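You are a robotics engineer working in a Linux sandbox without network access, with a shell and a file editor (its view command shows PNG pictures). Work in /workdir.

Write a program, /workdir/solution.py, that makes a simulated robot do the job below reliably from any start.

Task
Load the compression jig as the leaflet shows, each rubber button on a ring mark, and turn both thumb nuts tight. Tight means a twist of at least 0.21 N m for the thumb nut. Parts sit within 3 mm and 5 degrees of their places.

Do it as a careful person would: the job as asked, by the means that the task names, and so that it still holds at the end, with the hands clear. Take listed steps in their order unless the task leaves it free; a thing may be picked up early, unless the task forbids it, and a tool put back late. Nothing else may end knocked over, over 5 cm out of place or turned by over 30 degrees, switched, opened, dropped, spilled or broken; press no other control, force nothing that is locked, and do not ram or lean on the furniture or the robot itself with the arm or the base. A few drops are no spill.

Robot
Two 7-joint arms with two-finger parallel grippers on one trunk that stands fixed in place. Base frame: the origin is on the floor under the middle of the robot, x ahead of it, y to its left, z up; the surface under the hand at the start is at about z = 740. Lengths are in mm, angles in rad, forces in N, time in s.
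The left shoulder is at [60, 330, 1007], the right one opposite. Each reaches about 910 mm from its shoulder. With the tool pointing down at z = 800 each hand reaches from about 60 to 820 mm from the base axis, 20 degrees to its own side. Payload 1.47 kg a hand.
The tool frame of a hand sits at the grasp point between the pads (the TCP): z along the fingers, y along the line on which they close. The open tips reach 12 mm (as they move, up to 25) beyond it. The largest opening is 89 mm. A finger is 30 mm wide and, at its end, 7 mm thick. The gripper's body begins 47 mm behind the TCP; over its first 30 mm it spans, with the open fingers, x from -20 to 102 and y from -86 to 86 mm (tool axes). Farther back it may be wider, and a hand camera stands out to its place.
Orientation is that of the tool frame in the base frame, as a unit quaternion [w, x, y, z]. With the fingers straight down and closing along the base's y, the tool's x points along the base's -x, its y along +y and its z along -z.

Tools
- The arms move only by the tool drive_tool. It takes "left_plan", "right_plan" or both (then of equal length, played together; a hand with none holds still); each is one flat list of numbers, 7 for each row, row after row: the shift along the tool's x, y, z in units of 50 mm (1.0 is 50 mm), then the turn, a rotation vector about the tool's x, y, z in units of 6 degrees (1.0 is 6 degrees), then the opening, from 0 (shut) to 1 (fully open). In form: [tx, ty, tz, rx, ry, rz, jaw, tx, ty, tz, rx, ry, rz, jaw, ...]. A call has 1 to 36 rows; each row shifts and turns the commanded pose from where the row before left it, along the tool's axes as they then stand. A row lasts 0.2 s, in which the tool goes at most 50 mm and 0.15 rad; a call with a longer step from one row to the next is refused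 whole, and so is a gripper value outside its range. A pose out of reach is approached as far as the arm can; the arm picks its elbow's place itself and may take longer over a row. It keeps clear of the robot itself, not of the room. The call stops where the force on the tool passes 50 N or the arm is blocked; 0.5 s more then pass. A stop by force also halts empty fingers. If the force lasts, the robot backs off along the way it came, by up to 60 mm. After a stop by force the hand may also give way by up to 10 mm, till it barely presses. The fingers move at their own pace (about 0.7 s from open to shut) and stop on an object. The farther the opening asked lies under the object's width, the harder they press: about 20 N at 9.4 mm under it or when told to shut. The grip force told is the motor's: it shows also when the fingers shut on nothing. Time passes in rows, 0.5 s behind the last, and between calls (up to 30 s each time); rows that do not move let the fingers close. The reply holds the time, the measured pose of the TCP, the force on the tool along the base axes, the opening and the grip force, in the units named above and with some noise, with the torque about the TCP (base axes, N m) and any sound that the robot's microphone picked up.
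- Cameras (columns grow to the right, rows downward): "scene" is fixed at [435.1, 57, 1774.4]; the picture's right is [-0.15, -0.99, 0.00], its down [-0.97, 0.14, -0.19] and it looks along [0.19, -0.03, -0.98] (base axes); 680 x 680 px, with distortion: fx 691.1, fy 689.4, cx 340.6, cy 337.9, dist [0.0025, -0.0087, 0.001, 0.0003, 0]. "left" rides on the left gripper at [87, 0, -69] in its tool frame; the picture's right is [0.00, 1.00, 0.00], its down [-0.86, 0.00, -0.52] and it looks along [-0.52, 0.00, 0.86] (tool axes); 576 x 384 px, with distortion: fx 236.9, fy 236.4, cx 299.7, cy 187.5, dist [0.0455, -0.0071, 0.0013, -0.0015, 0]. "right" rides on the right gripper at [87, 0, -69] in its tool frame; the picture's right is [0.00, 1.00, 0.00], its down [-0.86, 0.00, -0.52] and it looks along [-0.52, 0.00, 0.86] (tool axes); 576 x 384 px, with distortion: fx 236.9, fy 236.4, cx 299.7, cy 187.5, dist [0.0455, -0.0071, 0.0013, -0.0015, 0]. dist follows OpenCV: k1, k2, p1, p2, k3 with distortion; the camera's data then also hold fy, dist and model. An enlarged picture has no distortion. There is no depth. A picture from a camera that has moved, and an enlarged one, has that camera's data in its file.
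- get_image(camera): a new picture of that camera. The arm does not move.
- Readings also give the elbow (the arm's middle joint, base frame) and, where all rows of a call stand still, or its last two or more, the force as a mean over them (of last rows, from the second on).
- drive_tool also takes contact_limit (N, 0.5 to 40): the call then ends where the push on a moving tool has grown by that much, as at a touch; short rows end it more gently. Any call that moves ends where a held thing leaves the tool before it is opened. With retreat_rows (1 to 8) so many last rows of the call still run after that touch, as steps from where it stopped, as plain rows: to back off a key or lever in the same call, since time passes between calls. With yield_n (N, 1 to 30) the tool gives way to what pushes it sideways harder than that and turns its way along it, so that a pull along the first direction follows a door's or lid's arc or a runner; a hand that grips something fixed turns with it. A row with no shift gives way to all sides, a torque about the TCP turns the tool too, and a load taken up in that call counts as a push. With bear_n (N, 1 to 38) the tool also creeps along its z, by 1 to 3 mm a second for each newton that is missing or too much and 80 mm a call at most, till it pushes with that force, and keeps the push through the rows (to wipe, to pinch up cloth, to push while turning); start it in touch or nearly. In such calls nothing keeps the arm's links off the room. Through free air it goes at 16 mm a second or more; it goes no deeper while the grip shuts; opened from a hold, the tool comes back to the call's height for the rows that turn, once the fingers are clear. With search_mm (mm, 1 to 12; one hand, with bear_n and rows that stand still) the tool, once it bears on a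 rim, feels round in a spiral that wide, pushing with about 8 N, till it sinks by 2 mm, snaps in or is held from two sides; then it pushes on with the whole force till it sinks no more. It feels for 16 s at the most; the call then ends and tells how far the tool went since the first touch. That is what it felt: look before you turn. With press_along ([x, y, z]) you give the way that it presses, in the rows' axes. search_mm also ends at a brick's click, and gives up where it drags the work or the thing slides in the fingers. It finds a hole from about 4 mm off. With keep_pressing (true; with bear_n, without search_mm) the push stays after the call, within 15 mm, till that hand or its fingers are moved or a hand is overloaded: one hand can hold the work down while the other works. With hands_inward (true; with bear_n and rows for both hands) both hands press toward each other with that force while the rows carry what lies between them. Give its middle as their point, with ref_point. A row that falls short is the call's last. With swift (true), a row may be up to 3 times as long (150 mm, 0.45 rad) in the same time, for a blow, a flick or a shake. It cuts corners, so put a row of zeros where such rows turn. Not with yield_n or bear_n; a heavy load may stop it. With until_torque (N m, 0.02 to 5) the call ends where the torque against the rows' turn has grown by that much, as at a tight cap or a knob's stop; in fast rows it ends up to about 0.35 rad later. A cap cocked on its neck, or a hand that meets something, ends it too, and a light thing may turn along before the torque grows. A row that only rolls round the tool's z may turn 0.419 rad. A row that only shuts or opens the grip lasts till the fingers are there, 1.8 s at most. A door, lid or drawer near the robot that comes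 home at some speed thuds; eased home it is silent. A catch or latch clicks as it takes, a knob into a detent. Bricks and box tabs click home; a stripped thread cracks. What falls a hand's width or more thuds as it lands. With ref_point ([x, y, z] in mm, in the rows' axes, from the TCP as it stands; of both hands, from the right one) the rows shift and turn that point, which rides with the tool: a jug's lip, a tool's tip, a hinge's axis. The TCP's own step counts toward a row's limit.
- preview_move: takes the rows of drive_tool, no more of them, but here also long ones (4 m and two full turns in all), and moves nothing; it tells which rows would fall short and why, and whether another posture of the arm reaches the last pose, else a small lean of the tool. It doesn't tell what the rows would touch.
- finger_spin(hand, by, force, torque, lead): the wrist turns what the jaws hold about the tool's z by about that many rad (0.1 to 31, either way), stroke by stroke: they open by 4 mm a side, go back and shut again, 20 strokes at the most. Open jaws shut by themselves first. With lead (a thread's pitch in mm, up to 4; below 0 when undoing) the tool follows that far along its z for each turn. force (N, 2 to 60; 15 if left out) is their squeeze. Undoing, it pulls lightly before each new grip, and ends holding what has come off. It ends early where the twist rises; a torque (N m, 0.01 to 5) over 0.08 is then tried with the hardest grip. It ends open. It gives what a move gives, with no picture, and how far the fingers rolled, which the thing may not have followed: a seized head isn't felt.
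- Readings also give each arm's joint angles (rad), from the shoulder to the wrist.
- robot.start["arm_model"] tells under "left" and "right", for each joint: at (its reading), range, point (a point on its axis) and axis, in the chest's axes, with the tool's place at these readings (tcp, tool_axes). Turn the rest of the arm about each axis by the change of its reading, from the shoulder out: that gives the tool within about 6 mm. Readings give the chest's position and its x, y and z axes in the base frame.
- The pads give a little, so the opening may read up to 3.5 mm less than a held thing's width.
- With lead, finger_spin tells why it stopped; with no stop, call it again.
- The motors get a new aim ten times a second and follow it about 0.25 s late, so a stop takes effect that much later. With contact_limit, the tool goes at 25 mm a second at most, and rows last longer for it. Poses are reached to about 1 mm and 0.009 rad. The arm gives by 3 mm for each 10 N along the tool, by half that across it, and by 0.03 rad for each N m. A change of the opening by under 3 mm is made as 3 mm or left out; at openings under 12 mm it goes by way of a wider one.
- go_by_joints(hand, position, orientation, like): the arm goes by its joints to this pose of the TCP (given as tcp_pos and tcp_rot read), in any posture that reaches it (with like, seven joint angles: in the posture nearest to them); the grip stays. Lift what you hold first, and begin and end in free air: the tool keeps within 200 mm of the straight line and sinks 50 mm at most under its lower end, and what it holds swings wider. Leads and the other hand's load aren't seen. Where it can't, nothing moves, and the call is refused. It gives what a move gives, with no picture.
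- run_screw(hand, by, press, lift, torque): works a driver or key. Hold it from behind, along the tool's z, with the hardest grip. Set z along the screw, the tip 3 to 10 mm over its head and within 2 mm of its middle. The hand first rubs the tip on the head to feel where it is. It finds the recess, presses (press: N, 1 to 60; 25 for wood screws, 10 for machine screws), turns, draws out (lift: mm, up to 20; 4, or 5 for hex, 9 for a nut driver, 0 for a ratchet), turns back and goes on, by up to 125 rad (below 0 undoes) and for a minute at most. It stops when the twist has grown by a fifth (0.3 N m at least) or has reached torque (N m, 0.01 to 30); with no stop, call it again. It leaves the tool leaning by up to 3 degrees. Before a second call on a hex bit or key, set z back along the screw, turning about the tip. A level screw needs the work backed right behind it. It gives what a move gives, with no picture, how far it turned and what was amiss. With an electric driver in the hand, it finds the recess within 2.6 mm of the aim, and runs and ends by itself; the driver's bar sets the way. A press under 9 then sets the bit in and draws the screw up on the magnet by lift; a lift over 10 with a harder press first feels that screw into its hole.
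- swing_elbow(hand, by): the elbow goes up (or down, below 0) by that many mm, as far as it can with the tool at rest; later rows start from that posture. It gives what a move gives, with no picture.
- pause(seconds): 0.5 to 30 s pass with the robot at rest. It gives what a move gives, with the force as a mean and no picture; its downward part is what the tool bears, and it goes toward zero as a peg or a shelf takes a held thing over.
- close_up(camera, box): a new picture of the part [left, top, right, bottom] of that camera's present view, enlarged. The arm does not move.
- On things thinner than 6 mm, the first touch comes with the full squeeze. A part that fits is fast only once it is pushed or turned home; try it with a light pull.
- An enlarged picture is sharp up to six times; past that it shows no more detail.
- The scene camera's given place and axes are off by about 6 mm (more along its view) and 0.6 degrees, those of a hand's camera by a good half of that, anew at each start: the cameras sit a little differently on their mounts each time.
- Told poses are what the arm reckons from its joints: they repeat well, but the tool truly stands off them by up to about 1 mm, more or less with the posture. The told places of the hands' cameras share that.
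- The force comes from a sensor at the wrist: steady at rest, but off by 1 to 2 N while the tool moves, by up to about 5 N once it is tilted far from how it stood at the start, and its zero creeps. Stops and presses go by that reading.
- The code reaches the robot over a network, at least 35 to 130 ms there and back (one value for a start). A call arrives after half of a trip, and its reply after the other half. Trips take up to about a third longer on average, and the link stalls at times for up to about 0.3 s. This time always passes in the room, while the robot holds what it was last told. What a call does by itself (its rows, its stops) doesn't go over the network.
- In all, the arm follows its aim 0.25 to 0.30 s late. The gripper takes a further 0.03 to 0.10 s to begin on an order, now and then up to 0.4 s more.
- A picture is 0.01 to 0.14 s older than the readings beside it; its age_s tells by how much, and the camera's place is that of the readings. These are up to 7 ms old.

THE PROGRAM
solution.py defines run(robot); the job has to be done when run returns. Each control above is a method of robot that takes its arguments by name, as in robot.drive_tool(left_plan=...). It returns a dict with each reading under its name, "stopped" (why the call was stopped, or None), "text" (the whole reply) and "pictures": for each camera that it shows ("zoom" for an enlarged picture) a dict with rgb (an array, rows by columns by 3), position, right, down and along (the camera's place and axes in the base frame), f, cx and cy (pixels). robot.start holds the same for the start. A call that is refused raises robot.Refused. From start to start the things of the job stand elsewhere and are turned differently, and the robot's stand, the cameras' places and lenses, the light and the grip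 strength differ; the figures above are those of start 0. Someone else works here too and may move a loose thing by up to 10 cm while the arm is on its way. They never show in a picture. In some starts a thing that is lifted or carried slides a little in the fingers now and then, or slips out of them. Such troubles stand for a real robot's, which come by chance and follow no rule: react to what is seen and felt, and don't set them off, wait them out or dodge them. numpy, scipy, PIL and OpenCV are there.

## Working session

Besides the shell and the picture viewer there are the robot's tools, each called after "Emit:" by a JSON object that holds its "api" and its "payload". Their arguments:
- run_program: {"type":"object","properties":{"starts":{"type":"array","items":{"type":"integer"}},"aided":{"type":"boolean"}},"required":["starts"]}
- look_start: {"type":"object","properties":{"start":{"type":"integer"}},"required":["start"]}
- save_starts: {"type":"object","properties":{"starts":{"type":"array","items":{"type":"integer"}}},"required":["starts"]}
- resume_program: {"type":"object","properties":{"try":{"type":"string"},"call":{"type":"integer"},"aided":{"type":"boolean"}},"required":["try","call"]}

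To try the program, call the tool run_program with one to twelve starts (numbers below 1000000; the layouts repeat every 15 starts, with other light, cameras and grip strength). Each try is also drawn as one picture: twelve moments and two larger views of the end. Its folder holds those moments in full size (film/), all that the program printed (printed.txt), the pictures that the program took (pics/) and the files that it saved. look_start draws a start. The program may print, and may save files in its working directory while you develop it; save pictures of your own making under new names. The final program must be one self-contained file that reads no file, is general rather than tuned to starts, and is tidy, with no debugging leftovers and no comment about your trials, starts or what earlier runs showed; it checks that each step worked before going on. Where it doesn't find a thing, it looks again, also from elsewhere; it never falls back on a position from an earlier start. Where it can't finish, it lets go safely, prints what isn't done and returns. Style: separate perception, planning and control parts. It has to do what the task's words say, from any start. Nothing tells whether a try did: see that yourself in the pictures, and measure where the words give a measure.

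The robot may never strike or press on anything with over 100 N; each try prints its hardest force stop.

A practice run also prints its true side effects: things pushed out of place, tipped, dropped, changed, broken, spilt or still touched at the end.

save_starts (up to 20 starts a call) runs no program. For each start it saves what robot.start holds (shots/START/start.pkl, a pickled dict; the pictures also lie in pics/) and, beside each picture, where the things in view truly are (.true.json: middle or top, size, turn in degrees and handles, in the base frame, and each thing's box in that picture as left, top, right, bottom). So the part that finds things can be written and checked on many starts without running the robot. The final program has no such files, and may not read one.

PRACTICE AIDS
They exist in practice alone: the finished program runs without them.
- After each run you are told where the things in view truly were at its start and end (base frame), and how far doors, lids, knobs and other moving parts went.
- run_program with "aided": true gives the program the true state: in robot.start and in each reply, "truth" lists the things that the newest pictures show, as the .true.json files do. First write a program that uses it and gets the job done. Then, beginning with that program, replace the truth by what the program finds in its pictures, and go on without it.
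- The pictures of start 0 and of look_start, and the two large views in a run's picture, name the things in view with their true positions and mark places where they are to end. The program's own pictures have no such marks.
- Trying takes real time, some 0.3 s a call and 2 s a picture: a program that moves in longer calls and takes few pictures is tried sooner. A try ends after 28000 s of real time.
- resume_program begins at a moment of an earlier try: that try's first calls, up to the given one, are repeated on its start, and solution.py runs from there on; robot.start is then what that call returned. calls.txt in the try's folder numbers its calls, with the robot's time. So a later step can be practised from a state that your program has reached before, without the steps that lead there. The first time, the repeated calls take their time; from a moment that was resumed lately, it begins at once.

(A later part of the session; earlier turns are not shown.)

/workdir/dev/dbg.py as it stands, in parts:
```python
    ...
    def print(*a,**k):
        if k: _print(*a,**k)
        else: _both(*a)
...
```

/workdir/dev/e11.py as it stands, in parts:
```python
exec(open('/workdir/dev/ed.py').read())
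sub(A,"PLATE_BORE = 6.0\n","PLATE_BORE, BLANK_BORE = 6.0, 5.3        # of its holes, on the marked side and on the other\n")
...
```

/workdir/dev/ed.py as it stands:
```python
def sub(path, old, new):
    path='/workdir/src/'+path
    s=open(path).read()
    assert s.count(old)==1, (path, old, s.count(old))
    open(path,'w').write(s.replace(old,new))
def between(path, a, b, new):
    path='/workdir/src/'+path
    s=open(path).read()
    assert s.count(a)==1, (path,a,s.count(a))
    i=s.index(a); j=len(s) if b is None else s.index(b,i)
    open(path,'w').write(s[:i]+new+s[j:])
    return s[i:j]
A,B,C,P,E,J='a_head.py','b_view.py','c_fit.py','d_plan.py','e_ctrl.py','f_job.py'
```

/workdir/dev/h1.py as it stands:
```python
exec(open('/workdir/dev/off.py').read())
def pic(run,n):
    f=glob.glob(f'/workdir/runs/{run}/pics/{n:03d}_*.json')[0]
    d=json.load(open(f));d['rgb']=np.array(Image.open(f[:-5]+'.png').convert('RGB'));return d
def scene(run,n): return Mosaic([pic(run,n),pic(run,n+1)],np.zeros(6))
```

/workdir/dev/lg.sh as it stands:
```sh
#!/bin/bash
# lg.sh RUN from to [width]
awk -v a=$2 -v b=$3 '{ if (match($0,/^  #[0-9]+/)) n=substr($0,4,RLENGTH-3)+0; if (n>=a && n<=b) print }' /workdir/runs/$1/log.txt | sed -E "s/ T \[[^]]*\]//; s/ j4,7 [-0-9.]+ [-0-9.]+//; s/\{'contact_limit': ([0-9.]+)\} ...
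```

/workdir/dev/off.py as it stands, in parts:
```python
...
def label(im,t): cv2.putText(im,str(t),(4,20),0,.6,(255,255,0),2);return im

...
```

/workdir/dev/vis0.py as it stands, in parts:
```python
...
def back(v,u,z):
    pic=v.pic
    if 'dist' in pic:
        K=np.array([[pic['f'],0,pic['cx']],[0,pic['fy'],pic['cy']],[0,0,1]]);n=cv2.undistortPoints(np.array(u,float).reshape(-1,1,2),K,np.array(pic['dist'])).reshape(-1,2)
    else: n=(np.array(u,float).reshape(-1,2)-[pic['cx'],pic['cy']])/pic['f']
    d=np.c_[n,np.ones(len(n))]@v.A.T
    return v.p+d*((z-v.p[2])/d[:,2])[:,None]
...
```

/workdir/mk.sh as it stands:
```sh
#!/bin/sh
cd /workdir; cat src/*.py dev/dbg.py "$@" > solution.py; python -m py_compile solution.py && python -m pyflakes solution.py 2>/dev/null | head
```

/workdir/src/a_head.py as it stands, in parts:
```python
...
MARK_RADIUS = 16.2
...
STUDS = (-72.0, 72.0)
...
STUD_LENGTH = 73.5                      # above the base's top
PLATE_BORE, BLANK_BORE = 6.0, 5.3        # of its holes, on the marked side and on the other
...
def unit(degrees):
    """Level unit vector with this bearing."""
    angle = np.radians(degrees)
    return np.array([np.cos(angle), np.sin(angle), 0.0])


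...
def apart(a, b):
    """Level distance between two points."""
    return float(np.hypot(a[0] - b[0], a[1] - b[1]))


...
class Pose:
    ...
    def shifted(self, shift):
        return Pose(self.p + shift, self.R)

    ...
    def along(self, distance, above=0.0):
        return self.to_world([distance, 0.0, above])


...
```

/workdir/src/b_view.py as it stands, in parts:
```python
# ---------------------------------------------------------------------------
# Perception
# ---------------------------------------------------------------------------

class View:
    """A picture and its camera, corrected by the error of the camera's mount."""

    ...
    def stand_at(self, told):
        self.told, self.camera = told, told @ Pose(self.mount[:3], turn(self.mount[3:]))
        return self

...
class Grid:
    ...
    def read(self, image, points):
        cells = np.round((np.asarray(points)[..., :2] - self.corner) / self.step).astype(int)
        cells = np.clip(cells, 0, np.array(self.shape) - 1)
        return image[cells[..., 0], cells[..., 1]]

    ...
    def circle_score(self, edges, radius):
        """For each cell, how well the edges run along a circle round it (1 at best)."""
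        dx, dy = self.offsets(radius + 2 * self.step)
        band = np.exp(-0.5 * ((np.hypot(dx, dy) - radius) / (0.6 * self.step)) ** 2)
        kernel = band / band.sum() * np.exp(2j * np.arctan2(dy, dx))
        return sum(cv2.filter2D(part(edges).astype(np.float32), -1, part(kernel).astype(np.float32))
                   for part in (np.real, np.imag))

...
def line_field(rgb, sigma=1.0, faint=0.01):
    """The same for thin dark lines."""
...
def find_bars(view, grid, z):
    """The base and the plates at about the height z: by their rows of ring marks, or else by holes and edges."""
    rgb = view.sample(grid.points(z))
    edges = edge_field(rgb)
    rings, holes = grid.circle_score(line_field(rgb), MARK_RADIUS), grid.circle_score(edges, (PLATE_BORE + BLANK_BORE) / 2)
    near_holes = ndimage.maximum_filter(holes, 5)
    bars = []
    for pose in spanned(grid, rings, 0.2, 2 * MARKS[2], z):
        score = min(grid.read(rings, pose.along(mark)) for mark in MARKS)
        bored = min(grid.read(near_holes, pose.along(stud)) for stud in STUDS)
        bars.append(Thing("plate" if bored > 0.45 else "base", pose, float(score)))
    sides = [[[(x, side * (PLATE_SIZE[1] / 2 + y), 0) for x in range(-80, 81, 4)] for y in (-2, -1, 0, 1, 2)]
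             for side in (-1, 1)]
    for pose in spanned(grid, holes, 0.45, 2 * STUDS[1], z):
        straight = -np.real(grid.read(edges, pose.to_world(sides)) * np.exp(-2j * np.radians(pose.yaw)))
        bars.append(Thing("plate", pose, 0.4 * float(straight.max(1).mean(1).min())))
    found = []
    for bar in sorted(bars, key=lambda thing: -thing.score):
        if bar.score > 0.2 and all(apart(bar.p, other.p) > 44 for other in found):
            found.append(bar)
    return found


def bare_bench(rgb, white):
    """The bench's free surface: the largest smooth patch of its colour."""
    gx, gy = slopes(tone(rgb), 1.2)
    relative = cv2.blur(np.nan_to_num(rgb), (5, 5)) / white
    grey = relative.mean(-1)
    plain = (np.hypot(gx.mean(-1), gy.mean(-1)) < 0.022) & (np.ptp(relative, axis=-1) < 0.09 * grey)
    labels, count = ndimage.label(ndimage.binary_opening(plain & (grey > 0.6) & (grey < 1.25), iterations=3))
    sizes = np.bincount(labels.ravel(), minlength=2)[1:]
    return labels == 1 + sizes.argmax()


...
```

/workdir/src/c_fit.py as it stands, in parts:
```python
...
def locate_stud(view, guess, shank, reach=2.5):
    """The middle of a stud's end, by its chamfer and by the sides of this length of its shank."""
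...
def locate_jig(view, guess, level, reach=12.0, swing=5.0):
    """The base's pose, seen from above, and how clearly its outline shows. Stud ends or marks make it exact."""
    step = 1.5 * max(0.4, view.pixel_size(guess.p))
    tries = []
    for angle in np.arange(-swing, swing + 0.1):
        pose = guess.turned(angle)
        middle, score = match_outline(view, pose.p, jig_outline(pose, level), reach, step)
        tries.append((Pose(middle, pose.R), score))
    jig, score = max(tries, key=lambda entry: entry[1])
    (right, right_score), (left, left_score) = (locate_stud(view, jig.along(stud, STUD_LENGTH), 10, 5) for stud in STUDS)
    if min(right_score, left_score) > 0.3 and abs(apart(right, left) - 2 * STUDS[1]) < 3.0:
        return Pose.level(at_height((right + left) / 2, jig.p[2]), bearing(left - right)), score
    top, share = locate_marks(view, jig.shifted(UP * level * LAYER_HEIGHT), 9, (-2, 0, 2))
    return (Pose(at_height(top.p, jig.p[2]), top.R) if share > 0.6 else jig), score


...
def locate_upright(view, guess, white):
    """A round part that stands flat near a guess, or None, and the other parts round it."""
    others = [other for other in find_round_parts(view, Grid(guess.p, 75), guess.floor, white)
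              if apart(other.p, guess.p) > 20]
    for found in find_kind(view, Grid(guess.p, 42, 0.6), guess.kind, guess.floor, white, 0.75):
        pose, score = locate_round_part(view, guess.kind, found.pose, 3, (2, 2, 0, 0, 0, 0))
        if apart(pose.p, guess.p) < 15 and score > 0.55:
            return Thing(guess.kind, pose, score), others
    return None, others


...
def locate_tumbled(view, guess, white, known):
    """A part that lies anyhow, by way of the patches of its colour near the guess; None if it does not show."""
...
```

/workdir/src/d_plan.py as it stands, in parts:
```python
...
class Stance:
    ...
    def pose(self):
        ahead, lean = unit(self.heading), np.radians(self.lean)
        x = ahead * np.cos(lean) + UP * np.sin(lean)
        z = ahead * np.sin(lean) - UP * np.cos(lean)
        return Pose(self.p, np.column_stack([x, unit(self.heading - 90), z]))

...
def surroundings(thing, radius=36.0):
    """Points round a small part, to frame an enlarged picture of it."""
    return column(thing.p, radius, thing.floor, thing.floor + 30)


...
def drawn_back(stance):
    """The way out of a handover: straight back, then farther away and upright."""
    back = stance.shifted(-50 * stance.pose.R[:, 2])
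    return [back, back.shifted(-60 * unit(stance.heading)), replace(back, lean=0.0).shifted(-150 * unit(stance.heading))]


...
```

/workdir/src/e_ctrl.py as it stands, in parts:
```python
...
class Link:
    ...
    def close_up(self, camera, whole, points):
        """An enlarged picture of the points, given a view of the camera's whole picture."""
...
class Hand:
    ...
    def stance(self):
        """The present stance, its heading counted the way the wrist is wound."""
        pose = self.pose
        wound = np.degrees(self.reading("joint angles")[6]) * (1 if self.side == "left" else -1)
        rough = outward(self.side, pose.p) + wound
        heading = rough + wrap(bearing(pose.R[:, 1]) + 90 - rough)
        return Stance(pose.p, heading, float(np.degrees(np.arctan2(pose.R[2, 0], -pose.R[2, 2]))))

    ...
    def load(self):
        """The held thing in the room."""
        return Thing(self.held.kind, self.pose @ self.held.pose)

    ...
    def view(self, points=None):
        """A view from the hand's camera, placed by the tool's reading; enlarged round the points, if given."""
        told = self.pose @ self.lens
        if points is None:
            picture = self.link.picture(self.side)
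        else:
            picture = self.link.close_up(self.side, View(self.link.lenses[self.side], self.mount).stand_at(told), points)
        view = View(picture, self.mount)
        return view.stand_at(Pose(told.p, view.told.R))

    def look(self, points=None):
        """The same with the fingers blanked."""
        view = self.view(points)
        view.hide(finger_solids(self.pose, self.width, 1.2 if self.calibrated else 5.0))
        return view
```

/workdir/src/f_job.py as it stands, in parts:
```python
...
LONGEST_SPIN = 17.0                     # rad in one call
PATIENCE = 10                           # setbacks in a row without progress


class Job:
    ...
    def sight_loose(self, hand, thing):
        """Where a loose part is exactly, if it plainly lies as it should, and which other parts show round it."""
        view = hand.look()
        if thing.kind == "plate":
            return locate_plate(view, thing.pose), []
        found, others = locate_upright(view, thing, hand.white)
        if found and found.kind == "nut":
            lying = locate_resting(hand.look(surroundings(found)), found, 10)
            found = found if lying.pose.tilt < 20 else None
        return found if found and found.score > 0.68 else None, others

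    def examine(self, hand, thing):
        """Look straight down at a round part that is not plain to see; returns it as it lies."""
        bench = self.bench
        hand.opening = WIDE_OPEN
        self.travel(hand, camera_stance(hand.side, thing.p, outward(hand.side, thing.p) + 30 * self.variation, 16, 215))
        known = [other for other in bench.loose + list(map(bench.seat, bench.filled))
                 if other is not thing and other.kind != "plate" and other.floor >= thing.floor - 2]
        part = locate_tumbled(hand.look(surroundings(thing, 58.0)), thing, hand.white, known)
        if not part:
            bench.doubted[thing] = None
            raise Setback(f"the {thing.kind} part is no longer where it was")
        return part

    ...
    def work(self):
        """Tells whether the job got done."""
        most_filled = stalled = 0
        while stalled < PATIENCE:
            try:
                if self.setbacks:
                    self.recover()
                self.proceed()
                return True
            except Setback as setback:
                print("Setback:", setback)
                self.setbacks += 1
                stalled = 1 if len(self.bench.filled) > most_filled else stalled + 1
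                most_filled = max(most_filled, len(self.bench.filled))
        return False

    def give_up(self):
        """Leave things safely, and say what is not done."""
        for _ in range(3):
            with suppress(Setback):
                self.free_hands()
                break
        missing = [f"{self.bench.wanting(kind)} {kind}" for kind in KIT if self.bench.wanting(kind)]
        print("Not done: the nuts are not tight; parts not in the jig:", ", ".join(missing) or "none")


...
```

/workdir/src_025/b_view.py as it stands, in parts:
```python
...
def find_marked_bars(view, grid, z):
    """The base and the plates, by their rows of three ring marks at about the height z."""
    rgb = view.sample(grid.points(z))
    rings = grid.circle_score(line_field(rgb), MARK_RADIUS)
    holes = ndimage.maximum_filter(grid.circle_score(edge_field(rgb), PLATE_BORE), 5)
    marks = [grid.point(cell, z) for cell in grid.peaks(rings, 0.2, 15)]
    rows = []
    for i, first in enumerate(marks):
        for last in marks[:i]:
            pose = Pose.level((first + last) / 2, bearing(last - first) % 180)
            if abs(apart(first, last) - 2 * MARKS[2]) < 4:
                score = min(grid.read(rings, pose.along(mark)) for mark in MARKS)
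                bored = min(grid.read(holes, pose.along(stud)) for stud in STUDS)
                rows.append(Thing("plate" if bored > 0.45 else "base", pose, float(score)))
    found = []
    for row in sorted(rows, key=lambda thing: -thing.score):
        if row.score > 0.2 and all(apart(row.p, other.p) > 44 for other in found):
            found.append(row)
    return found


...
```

View /workdir/runs/039_start4044/film.png

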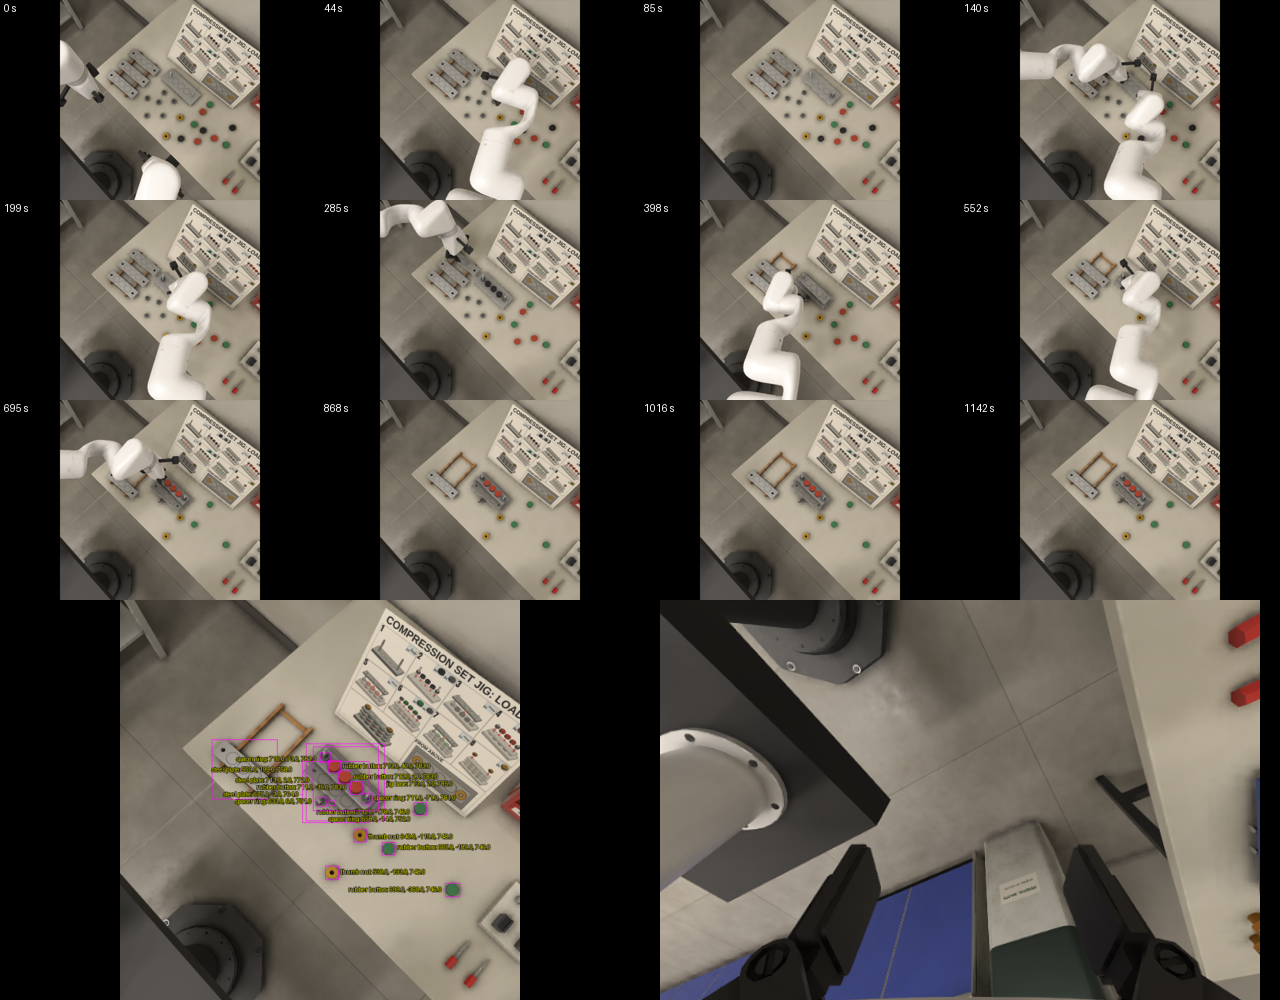

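```bash
cd /workdir; dev/lg.sh 035_start4044 308 346 150 | grep -vE "swing|spacer_score|find_hints" | head -60; python - <<'E'
import pickle
T=pickle.load(open('/workdir/runs/035_start4044/truth.pkl','rb'))
for n,name,t in T:
    if n in (311,316,317,330,337,338,587) or n>586: print(n,[(x['name'][:7],x['centre'],x.get('tilt')) for x in t if 'plate' in x['name'] or 'spacer' in x['name'] and x['centre'][2]<756])
E
```

```text
 #308 l n4 [656.8 120. 825.1] F [-0.2, 0.1, -0.6] w 54.7 0.1 {'stops so far': '1, the hardest at 50 N'}
 #309 l n1 [656.5 119.5 825.2] F [-0.1, 0.2, -0.6] w 0.0 20.3 {'stops so far': '1, the hardest at 50 N'}
!! DROP plate [657. 112. 813.] spacer [657, -14, 751] | spacer [660, 3, 751] t90
!! Setback: the plate part has left the left hand
 #311 l n1 [656.5 119.5 825.2] F [-0.2, -0.1, -0.7] w 20.1 0.0 {'stops so far': '1, the hardest at 50 N'}
 #312 l n16 [330.7 431.3 929.3] F [-0.1, -0.2, -0.3] w 20.1 0.0 {'stops so far': '1, the hardest at 50 N'}
 #313 r n18 [673.2 5.1 880.5] F [0.2, 0.3, 0.5] w 88.9 0.1 {'stops so far': '1, the hardest at 50 N'}
 #315 look r f443
 = jig [720.32 0.58 756. ] 89.3 [0.5 -0.55 0. ] [0. 0. -0.21] q0.69
 = marks [720.98 1.43 794.51] [0.85 -0.64 -2.49] [0. 0. -0.37] q0.21
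 = find_round_parts red(721,1)0.96 red(722,-37)0.95 red(722,39)0.95 spa(722,74)0.55
 = resting black [662.35 -3.55 752.5 ] tilt 0 yaw 0 q0.39
 = resting spacer [665.52 6.16 752. ] tilt 90 yaw 30 q0.42
 = resting spacer [720.88 99.19 752. ] tilt 90 yaw 9 q0.39
 = round_part red [721.69 1.34 789. ] [0.67 0.06 0. ] q0.85
 = round_part red [721.64 -36.55 789. ] [-0.08 -0.03 0. ] q0.87
 = round_part red [722.52 39.47 789. ] [0.1 0.39 0. ] q0.88
 #316 r n18 [330.8 -430.7 931. ] F [0.0, 0.7, 0.6] w 88.9 0.0 {'stops so far': '1, the hardest at 50 N'}
 = survey_bench nut(641,-118)0.98 nut(531,-133)0.97 gre(702,-359)0.95 gre(794,-177)0.95 gre(668,-189)0.94 pla(642,186)0.80 pla(559,201)0.75 bas(727,5)
 #319 l n18 [675.8 6.1 881.2] F [0.1, 0.4, -0.7] w 88.5 0.0 {'stops so far': '1, the hardest at 50 N'}
 #321 look l f440
 = jig [719.98 -0.35 756. ] 89.6 [-0.94 0.33 0. ] [0. 0. 0.23] q0.75
 = marks [720.45 0.52 793.58] [0.88 -0.46 -3.42] [0. 0. -0.45] q0.21
 = find_round_parts red(721,0)0.98 red(721,-37)0.96 red(721,37)0.96 spa(653,-103)0.56 spa(720,-72)0.55
 = resting black [665.19 -3.92 752.5 ] tilt 0 yaw 0 q0.35
 = resting spacer [665.31 4.63 752. ] tilt 90 yaw 30 q0.41
 = round_part red [720.84 0.32 789. ] [0.16 -0.03 0. ] q0.93
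 = round_part red [721.08 -37.12 789. ] [-0.3 -0.37 0. ] q0.90
 = round_part red [721.68 37.84 789. ] [0.3 0.39 0. ] q0.92
 = plan_filling l plate(642,185)>(719,0) l20 h-86/-90 d0 r17.1/20.0
 #322 l n13 [642.7 194.1 832.3] F [-0.3, -0.2, -0.6] w 55.5 0.0 {'stops so far': '1, the hardest at 50 N'}
 #324 look l f237
 = plate [642.66 184.48 761.88] [-1.44 -0.17 -0.12] [-0.02 -0.03 -0.44] q0.71
 #325 l n5 [642.3 192.7 787.4] F [-0.2, -0.2, -0.5] w 55.5 0.0 {'stops so far': '1, the hardest at 50 N'}
 #326 l n6 [642.7 192.8 775. ] F [-0.1, -0.1, -0.5] w 55.5 0.0 cl4.0 {'stops so far': '1, the hardest at 50 N'}
 #327 l n1 [642.2 192.4 775.1] F [-1.8, 0.5, 0.5] w 46.0 27.9 {'stops so far': '1, the hardest at 50 N'}
 #328 l n4 [641.6 193. 799. ] F [-0.1, -0.1, -5.7] w 46.0 27.8 {'stops so far': '1, the hardest at 50 N'}
 #329 l n11 [678.1 7.1 864.5] F [0.0, -0.2, -5.4] w 46.0 27.7 {'stops so far': '1, the hardest at 50 N'}
 #331 look l f237
 = marks [678.21 -0.4 851.2 ] [-0.19 0.1 -0.26] [0.23 -0.01 -0.24] q0.85
 #332 look l f1014
 = stud [719.43 -71.9 829.5 ] [0.01 0.45 0. ] q0.66
 #333 l n9 [719.8 7.9 860.2] F [-0.1, -0.1, -5.6] w 46.0 27.6 {'stops so far': '1, the hardest at 50 N'}
 #334 l n3 [720. 8. 857.] F [0.0, -0.3, -5.6] w 46.0 28.2 {'stops so far': '1, the hardest at 50 N'}
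 #335 l n9 [720.5 8.1 844.4] F [0.0, 0.1, -5.4] w 46.0 28.1 cl5.0 {'stops so far': '1, the hardest at 50 N'}
 #336 l n10 [719.6 7.4 810.4] F [-0.1, -0.2, -5.5] w 46.0 28.2 cl7.0 {'stops so far': '1, the hardest at 50 N'}
 #337 l n1 [720.5 7.2 811.6] F [0.0, -0.2, -0.6] w 55.5 0.1 {'stops so far': '1, the hardest at 50 N'}
 #338 l n6 [720.2 7.3 863.2] F [0.0, -0.2, -0.7] w 55.5 0.0 {'stops so far': '1, the hardest at 50 N'}
 #339 l n14 [674.2 5.2 881.2] F [0.2, 0.4, -0.9] w 88.9 0.0 {'stops so far': '1, the hardest at 50 N'}
 #341 look l f437
 = jig [719.92 -0.05 756. ] 89.6 [-0.15 0.06 0. ] [0. 0. 0.02] q0.68
 = marks [719.83 -0.37 796.93] [-0.33 0.09 -0.07] [0. 0. 0.09] q1.00
 = plan_filling None
 = plan_aside None
 = plan_aside None
 #342 l n18 [329. 428.9 931.9] F [0.2, -0.2, -0.5] w 88.9 0.0 {'stops so far': '1, the hardest at 50 N'}
 #343 r n17 [632.8 -11.7 872. ] F [0.5, 0.2, 0.6] w 88.9 0.1 {'stops so far': '1, the hardest at 50 N'}
 #345 look r f644
 = tumbled spacer [669.33 -4.07 749.4 ] None
!! Setback: the spacer part is no longer where it was
311 [('steel p', [559.0, 199.0, 758.0], 0), ('steel p', [642.0, 184.0, 758.0], 0), ('spacer ', [657.0, -14.0, 751.0], 90), ('spacer ', [660.0, 3.0, 751.0], 90), ('steel p', [720.0, 0.0, 772.0], 0)]
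316 [('steel p', [559.0, 199.0, 758.0], 0), ('steel p', [642.0, 184.0, 758.0], 0), ('spacer ', [657.0, -14.0, 751.0], 90), ('spacer ', [660.0, 3.0, 751.0], 90), ('steel p', [720.0, 0.0, 772.0], 0)]
317 [('steel p', [559.0, 199.0, 758.0], 0), ('steel p', [642.0, 184.0, 758.0], 0), ('spacer ', [657.0, -14.0, 751.0], 90), ('spacer ', [660.0, 3.0, 751.0], 90), ('steel p', [720.0, 0.0, 772.0], 0)]
330 [('steel p', [559.0, 199.0, 758.0], 0), ('steel p', [678.0, -1.0, 848.0], 0), ('spacer ', [657.0, -14.0, 751.0], 90), ('spacer ', [660.0, 3.0, 751.0], 90), ('steel p', [720.0, 0.0, 772.0], 0)]
337 [('steel p', [559.0, 199.0, 758.0], 0), ('steel p', [719.0, -1.0, 793.0], 0), ('spacer ', [657.0, -14.0, 751.0], 90), ('spacer ', [660.0, 3.0, 751.0], 90), ('steel p', [720.0, 0.0, 772.0], 0)]
338 [('steel p', [559.0, 199.0, 758.0], 0), ('steel p', [719.0, -1.0, 793.0], 0), ('spacer ', [657.0, -14.0, 751.0], 90), ('spacer ', [660.0, 3.0, 751.0], 90), ('steel p', [720.0, 0.0, 772.0], 0)]
587 [('steel p', [556.0, 215.0, 758.0], 0), ('steel p', [719.0, -1.0, 793.0], 0), ('spacer ', [657.0, -14.0, 751.0], 90), ('spacer ', [660.0, 3.0, 751.0], 90), ('steel p', [720.0, 0.0, 772.0], 0)]
588 [('steel p', [556.0, 215.0, 758.0], 0), ('steel p', [719.0, -1.0, 793.0], 0), ('spacer ', [657.0, -14.0, 751.0], 90), ('spacer ', [660.0, 3.0, 751.0], 90), ('steel p', [720.0, 0.0, 772.0], 0)]
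```

```bash
cd /workdir; python dev/rs.py 035_start4044:341:2; ./mk.sh dev/x_state.py dev/x6.py; cat dev/x6.py
```

```text
# stop once the present layer is loaded
def _proceed(self):
    b=self.bench
    if not hasattr(self,'_lv'): self._lv=b.level
    self.fill_all(spacer_slots(self._lv)+(button_slots(self._lv) if self._lv==1 else []))
    self.park_both()
Job.proceed=_proceed
```

Emit:
{"api": "resume_program", "payload": {"try": "035_start4044", "call": 341, "aided": true}}

```text
start 4044: the program ran to its end; ended at 1400 s after 365 calls; force stops 0; side effects: none; picture: runs/041_start4044/film.png
truly, at the start (base frame, mm): jig base middle [758.0, -15.0, 785.0], turned -90.0 degrees; rubber button middle [571.0, -190.0, 746.0], turned -86.0 degrees; rubber button middle [674.0, -238.0, 746.0], turned -97.0 degrees; rubber button middle [782.0, -330.0, 746.0], turned -109.0 degrees; spacer ring middle [680.0, -42.0, 745.0], turned -102.0 degrees; spacer ring middle [678.0, 24.0, 745.0], turned -90.0 degrees; steel plate middle [559.0, 199.0, 758.0], turned -87.0 degrees; rubber button middle [616.0, -254.0, 746.0], turned -97.0 degrees; rubber button middle [682.0, -300.0, 746.0], turned -57.0 degrees; rubber button middle [740.0, -177.0, 746.0], turned -67.0 degrees; spacer ring middle [536.0, 2.0, 745.0], turned -118.0 degrees; spacer ring middle [600.0, 62.0, 745.0], turned -66.0 degrees; steel plate middle [639.0, 204.0, 758.0], turned -87.0 degrees; rubber button middle [699.0, -360.0, 746.0], turned -111.0 degrees; rubber button middle [665.0, -189.0, 746.0], turned -105.0 degrees; rubber button middle [792.0, -178.0, 746.0], turned -107.0 degrees
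truly, at the end (base frame, mm): jig base middle [720.0, 0.0, 785.0], turned -90.0 degrees; steel plate middle [559.0, 199.0, 758.0], turned -87.0 degrees; spacer ring middle [721.0, 72.0, 781.0], turned -104.0 degrees; steel plate middle [720.0, -1.0, 793.0], turned -90.0 degrees; rubber button middle [699.0, -360.0, 746.0], turned -111.0 degrees; rubber button middle [665.0, -189.0, 746.0], turned -105.0 degrees; rubber button middle [792.0, -178.0, 746.0], turned -107.0 degrees; spacer ring middle [721.0, 72.0, 801.0], turned -128.0 degrees; spacer ring middle [719.0, -73.0, 801.0], turned -89.0 degrees; steel plate middle [720.0, 0.0, 772.0], turned -91.0 degrees; thumb nut middle [530.0, -133.0, 748.0], turned -74.0 degrees; thumb nut middle [640.0, -119.0, 748.0], turned -93.0 degrees; locking pin middle [600.0, -460.0, 748.0], turned -90.0 degrees; locking pin middle [600.0, -515.0, 748.0], turned -90.0 degrees; support anvil middle [713.0, -478.0, 771.0], turned -90.0 degrees; loading beam middle [588.0, -720.0, 755.0], turned -90.0 degrees
#30 Setback: the spacer part lay awkwardly and has been moved
#56 Setback: the spacer part lay awkwardly and has been moved
#78 Setback: the spacer part lay awkwardly and has been moved
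#88 Setback: no finger can get at the spacer part
#113 Setback: the spacer part lay awkwardly and has been moved
#132 Setback: the spacer part lay awkwardly and has been moved
#185 Setback: the spacer part is no longer where it was
#219 Setback: the spacer part is no longer where it was
#263 Setback: the spacer part is no longer where it was
#279 Setback: the spacer part is no longer where it was
#336 Setback: the spacer part lay awkwardly and has been moved
real 630 s, cpu 192 s
```

```bash
cd /workdir; dev/lg.sh 041_start4044 10 340 170 | grep -E "tumbled|pluck|topple|Setback|upright|confirm_hint.*\[|plan_filling [lr]|plan_aside [lr]" | cut -c1-170 | head -70; python - <<'E'
import pickle
T=pickle.load(open('/workdir/runs/041_start4044/truth.pkl','rb'))
last=None
for n,name,t in T:
    s=[(list(map(int,x['centre'])),x.get('tilt'),x.get('yaw')) for x in t if 'spacer' in x['name'] and x['centre'][2]<756]
    if s!=last and s: print(n,s)
    last=s or last
E
```

```text
 = confirm_hint spa(669,-6)0.00 [657.55 -14.93 749.4 ]
 = confirm_hint spa(667,-6)0.00 [660.68 5.71 749.4 ]
 = tumbled spacer [657.55 -14.93 749.4 ] [658.76 -15.45 752. ] tilt 90 yaw 90 q0.60
 = plan_topple None
 = plan_pluck left (array([658.76, -15.45, 782.72]), -90, 0) (array([601. , 5. , 766.32]), -31, 0)
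!! Setback: the spacer part lay awkwardly and has been moved
 = confirm_hint spa(671,-7)0.00 [661.3 3.42 749.4 ]
 = confirm_hint spa(667,-6)0.00 [660.55 5.85 749.4 ]
 = plan_filling r spacer(661,3)>(720,-73) l0 h0/19 d0 r6.5/12.1
 = upright | 
 = tumbled spacer [661.3 3.42 749.4 ] [663.32 -14.96 752.88] tilt 70 yaw -87 q0.60
 = plan_topple right (array([664.62, -39.93, 783.47]), 3, 0.0) (array([662.9 , -6.97, 783.47]), 3, 0.0)
!! Setback: the spacer part lay awkwardly and has been moved
 = confirm_hint spa(670,4)0.00 [657.95 -2.29 749.4 ]
 = confirm_hint spa(665,18)0.00 [659.38 22.7 749.4 ]
 = tumbled spacer [662. -3. 749.4] [662.21 -2.11 752.35] tilt 52 yaw 81 q0.58
 = plan_topple None
 = plan_pluck right (array([660.38, -6.76, 782.72]), 69, 0) (array([620.59, -29.36, 766.32]), 28, 0)
!! Setback: the spacer part lay awkwardly and has been moved
 = confirm_hint spa(667,15)0.00 [659.7 20.51 749.4 ]
 = tumbled spacer [670. -5. 749.4] [671.25 -7.01 744.7 ] tilt 0 yaw 0 q0.70
 = plan_pluck None
!! Setback: no finger can get at the spacer part
 = confirm_hint spa(667,16)0.00 [659.46 20.43 749.4 ]
 = confirm_hint spa(664,18)0.00 [659.31 23.04 749.4 ]
 = plan_filling r spacer(659,20)>(719,-73) l0 h0/19 d0 r7.8/12.1
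 = upright | 
 = tumbled spacer [659.46 20.43 749.4 ] [662.2 21.8 752. ] tilt 90 yaw 24 q0.65
 = plan_topple None
 = plan_pluck left (array([652.98, 17.91, 774.72]), 23, 0) (array([616.07, 49.5 , 766.32]), -27, 0)
!! Setback: the spacer part lay awkwardly and has been moved
 = confirm_hint spa(622,36)0.00 [621.56 44.12 749.4 ]
 = plan_filling r spacer(621,44)>(719,-73) l4 h30/19 d0 r11.9/12.1
 = upright | spa(671,-8)0.84
 = tumbled spacer [621.56 44.12 749.4 ] [622.54 41.56 752. ] tilt 90 yaw 153 q0.66
 = plan_topple right (array([600.27, 52.91, 781.7 ]), 63, 0.0) (array([629.67, 37.93, 781.7 ]), 63, 0.0)
!! Setback: the spacer part lay awkwardly and has been moved
 = plan_filling r spacer(634,38)>(719,-73) l4 h30/19 d0 r9.3/12.1
 = upright spa(635,35)0.79 | spa(671,-8)0.82
 = confirm_hint spa(722,107)0.00 [721.38 111.21 749.4 ]
 = tumbled spacer [721.38 111.21 749.4 ] None
!! Setback: the spacer part is no longer where it was
 = confirm_hint spa(722,108)0.00 [720.67 112.59 749.4 ]
 = tumbled spacer [720.67 112.59 749.4 ] None
!! Setback: the spacer part is no longer where it was
 = tumbled spacer [671. -6. 749.4] None
!! Setback: the spacer part is no longer where it was
 = confirm_hint spa(675,-9)0.00 [674.89 -4.75 749.4 ]
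 = tumbled spacer [674.89 -4.75 749.4 ] None
!! Setback: the spacer part is no longer where it was
 = tumbled spacer [671. -5. 749.4] [671.16 -6.71 744.7 ] tilt 0 yaw 0 q0.74
 = plan_pluck left (array([661.17, -6.91, 766.32]), 1, 0) (array([616.76, -53.33, 766.32]), -35, 0)
!! Setback: the spacer part lay awkwardly and has been moved
1 [([657, -14, 751], 90, -179.0), ([660, 3, 751], 90, -62.0)]
25 [([660, -14, 751], 90, 180.0), ([660, 3, 752], 93, -62.0)]
26 [([660, -14, 751], 90, 180.0), ([659, 4, 751], 90, -63.0)]
55 [([659, -2, 751], 43, -110.0), ([658, 21, 751], 90, -66.0)]
73 [([669, -6, 745], 0, -99.0), ([658, 21, 751], 90, -66.0)]
108 [([669, -6, 745], 0, -99.0), ([659, 20, 752], 90, -67.0)]
109 [([669, -6, 745], 0, -99.0)]
111 [([669, -6, 745], 0, -99.0), ([623, 46, 752], 90, -116.0)]
112 [([669, -6, 745], 0, -99.0), ([621, 42, 751], 90, -116.0)]
131 [([669, -6, 745], 0, -99.0), ([633, 36, 745], 180, -82.0)]
146 [([669, -6, 745], 0, -99.0), ([635, 35, 745], 180, -79.0)]
147 [([669, -6, 745], 0, -99.0)]
331 [([669, -7, 745], 0, -99.0)]
334 [([624, -59, 746], 1, -135.0)]
335 [([624, -58, 745], 0, -137.0)]
349 [([623, -59, 745], 0, -138.0)]
```

```bash
cd /workdir; cat > dev/e12.py <<'E'
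exec(open('/workdir/dev/ed.py').read())
sub(J,'''        part = locate_tumbled(hand.look(surroundings(thing, 58.0)), thing, hand.white, known)
        if not part:
''','''        view = hand.look(surroundings(thing, 58.0))
        part = locate_tumbled(view, thing, hand.white, known) or locate_upright(view, thing, hand.white, PLAIN)[0]
        if not part:
''')
sub(J,'''        found, others = locate_upright(view, thing, hand.white)
''','''        found, others = locate_upright(view, thing, hand.white)
''')
sub(J,"        return found if found and found.score > 0.68 else None, others\n","        return found, others\n")
sub(J,"locate_upright(view, thing, hand.white, PLAIN)[0]","locate_upright(view, thing, hand.white)[0]")
sub(C,'''"""A round part that stands flat near a guess, or None, and the other parts round it."""''','''"""A round part that plainly stands flat near a guess, or None, and the other parts round it."""''')
sub(C,"if apart(pose.p, guess.p) < 15 and score > 0.55:","if apart(pose.p, guess.p) < 15 and score > 0.68:")
sub(J,"PATIENCE = 10                           # setbacks in a row without progress\n","PATIENCE = 14                           # setbacks in a row without progress\nTROUBLES = (Setback, ValueError, cv2.error)     # the last two arise where nothing can be fitted to a picture\n")
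sub(J,"            except Setback as setback:\n                print","            except TROUBLES as setback:\n                print")
sub(J,"with suppress(Setback):","with suppress(*TROUBLES):")
E
python dev/e12.py; cat src/*.py > /tmp/s.py; awk 'length>120{print FILENAME": "FNR": "length}' src/*.py; python -m pyflakes /tmp/s.py; python -m pycodestyle --max-line-length=120 /tmp/s.py 2>&1 | head -20; tail -c 300 src/f_job.py | cat -A | tail -3
```

```text
src/b_view.py: 225: 123
src/c_fit.py: 205: 121
src/d_plan.py: 600: 121
src/e_ctrl.py: 176: 121
python3.13: No module named pycodestyle
    job = Job(robot)$
    if not job.work():$
        job.give_up()$
python3.13: No module named pyflakes
```

```bash
cd /workdir; cat > dev/lint.py <<'E'
import ast,re,glob,builtins,symtable
s=''.join(open(f).read() for f in sorted(glob.glob('/workdir/src/*.py')))
t=ast.parse(s)
words=re.findall(r'[A-Za-z_]\w*',s)
from collections import Counter
c=Counter(words)
top=set()
for n in ast.walk(t):
    if isinstance(n,(ast.FunctionDef,ast.ClassDef)) and c[n.name]<2 and not n.name.startswith('__') and n.name!='run': print('unused def',n.name)
for n in t.body:
    if isinstance(n,ast.Assign):
        for x in ast.walk(n.targets[0]):
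            if isinstance(x,ast.Name):
                top.add(x.id)
                if c[x.id]<2: print('unused const',x.id)
    elif isinstance(n,(ast.FunctionDef,ast.ClassDef)): top.add(n.name)
    elif isinstance(n,(ast.Import,ast.ImportFrom)):
        for a in n.names:
            top.add(a.asname or a.name)
            if c[a.asname or a.name]<2: print('unused import',a.name)
def walk(st):
    for sy in st.get_symbols():
        if sy.is_global() and sy.is_referenced() and sy.get_name() not in top and not hasattr(builtins,sy.get_name()): print('undefined',st.get_name(),sy.get_name())
    for ch in st.get_children(): walk(ch)
walk(symtable.symtable(s,'s','exec'))
for f in ast.walk(t):
    if isinstance(f,ast.FunctionDef):
        st={x.id for x in ast.walk(f) if isinstance(x,ast.Name) and isinstance(x.ctx,ast.Store)}|{a.arg for a in f.args.args}
        ld={x.id for x in ast.walk(f) if isinstance(x,ast.Name) and isinstance(x.ctx,ast.Load)}
        u=st-ld-{'_','self'}
        if u: print('unused local',f.name,u)
L=s.split('\n')
for i,l in enumerate(L):
    if len(l)>120: print('long',i+1,l[:60])
    if l!=l.rstrip(): print('trailing',i+1)
    if re.match(r'(def|class|@)',l) and not L[i-1].startswith('@') and not(L[i-1]==''==L[i-2] and L[i-3]!=''): print('blank lines',i+1,l[:40])
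print(len(L),'lines')
E
python dev/lint.py
```

```text
undefined top x
undefined top y
unused local bare_bench {'count'}
blank lines 184 class View:
long 404     rings, holes = grid.circle_score(line_field(rgb), MARK_R
long 668     (right, right_score), (left, left_score) = (locate_stud(
long 1465     return [back, back.shifted(-60 * unit(stance.heading)), 
long 1678             picture = self.link.close_up(self.side, View(sel
2390 lines
```

```bash
cd /workdir; cat > dev/e13.py <<'E'
exec(open('/workdir/dev/ed.py').read())
sub(B,"    labels, count = ndimage.label(ndimage.binary_opening(plain & (grey > 0.6) & (grey < 1.25), iterations=3))","    labels = ndimage.label(ndimage.binary_opening(plain & (grey > 0.6) & (grey < 1.25), iterations=3))[0]")
sub(B,"    rings, holes = grid.circle_score(line_field(rgb), MARK_RADIUS), grid.circle_score(edges, (PLATE_BORE + BLANK_BORE) / 2)\n","    rings = grid.circle_score(line_field(rgb), MARK_RADIUS)\n    holes = grid.circle_score(edges, (PLATE_BORE + BLANK_BORE) / 2)\n")
sub(C,'''    (right, right_score), (left, left_score) = (locate_stud(view, jig.along(stud, STUD_LENGTH), 10, 5) for stud in STUDS)
    if min(right_score, left_score) > 0.3 and''','''    (right, left), scores = zip(*(locate_stud(view, jig.along(stud, STUD_LENGTH), 10, 5) for stud in STUDS))
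    if min(scores) > 0.3 and''')
sub(P,'''    return [back, back.shifted(-60 * unit(stance.heading)), replace(back, lean=0.0).shifted(-150 * unit(stance.heading))]''','''    away = -unit(stance.heading)
    return [back, back.shifted(60 * away), replace(back, lean=0.0).shifted(150 * away)]''')
sub(E,'''            picture = self.link.close_up(self.side, View(self.link.lenses[self.side], self.mount).stand_at(told), points)
''','''            whole = View(self.link.lenses[self.side], self.mount).stand_at(told)
            picture = self.link.close_up(self.side, whole, points)
''')
sub(A,"# Perception\n# ---------------------------------------------------------------------------\n\n","# Perception\n# ---------------------------------------------------------------------------\n\n\n") if False else None
E
python dev/e13.py; head -c 200 src/b_view.py | cat -A | head -5; tail -n 4 src/a_head.py | cat -A;  python dev/lint.py; ./mk.sh
```

```text
# ---------------------------------------------------------------------------$
# Perception$
# ---------------------------------------------------------------------------$
$
class View:$
    def among(self, things, distance):$
        return any(other.kind == self.kind and apart(other.p, self.p) < distance for other in things)$
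$
$
undefined top x
undefined top y
blank lines 184 class View:
2393 lines
```

```bash
cd /workdir; sed -i '4s/^$/\n/' src/b_view.py; head -7 src/b_view.py; ./mk.sh; grep -c "_drops\|_STS" solution.py
```

```text
# ---------------------------------------------------------------------------
# Perception
# ---------------------------------------------------------------------------


class View:
    """A picture and its camera, corrected by the error of the camera's mount."""
0
```

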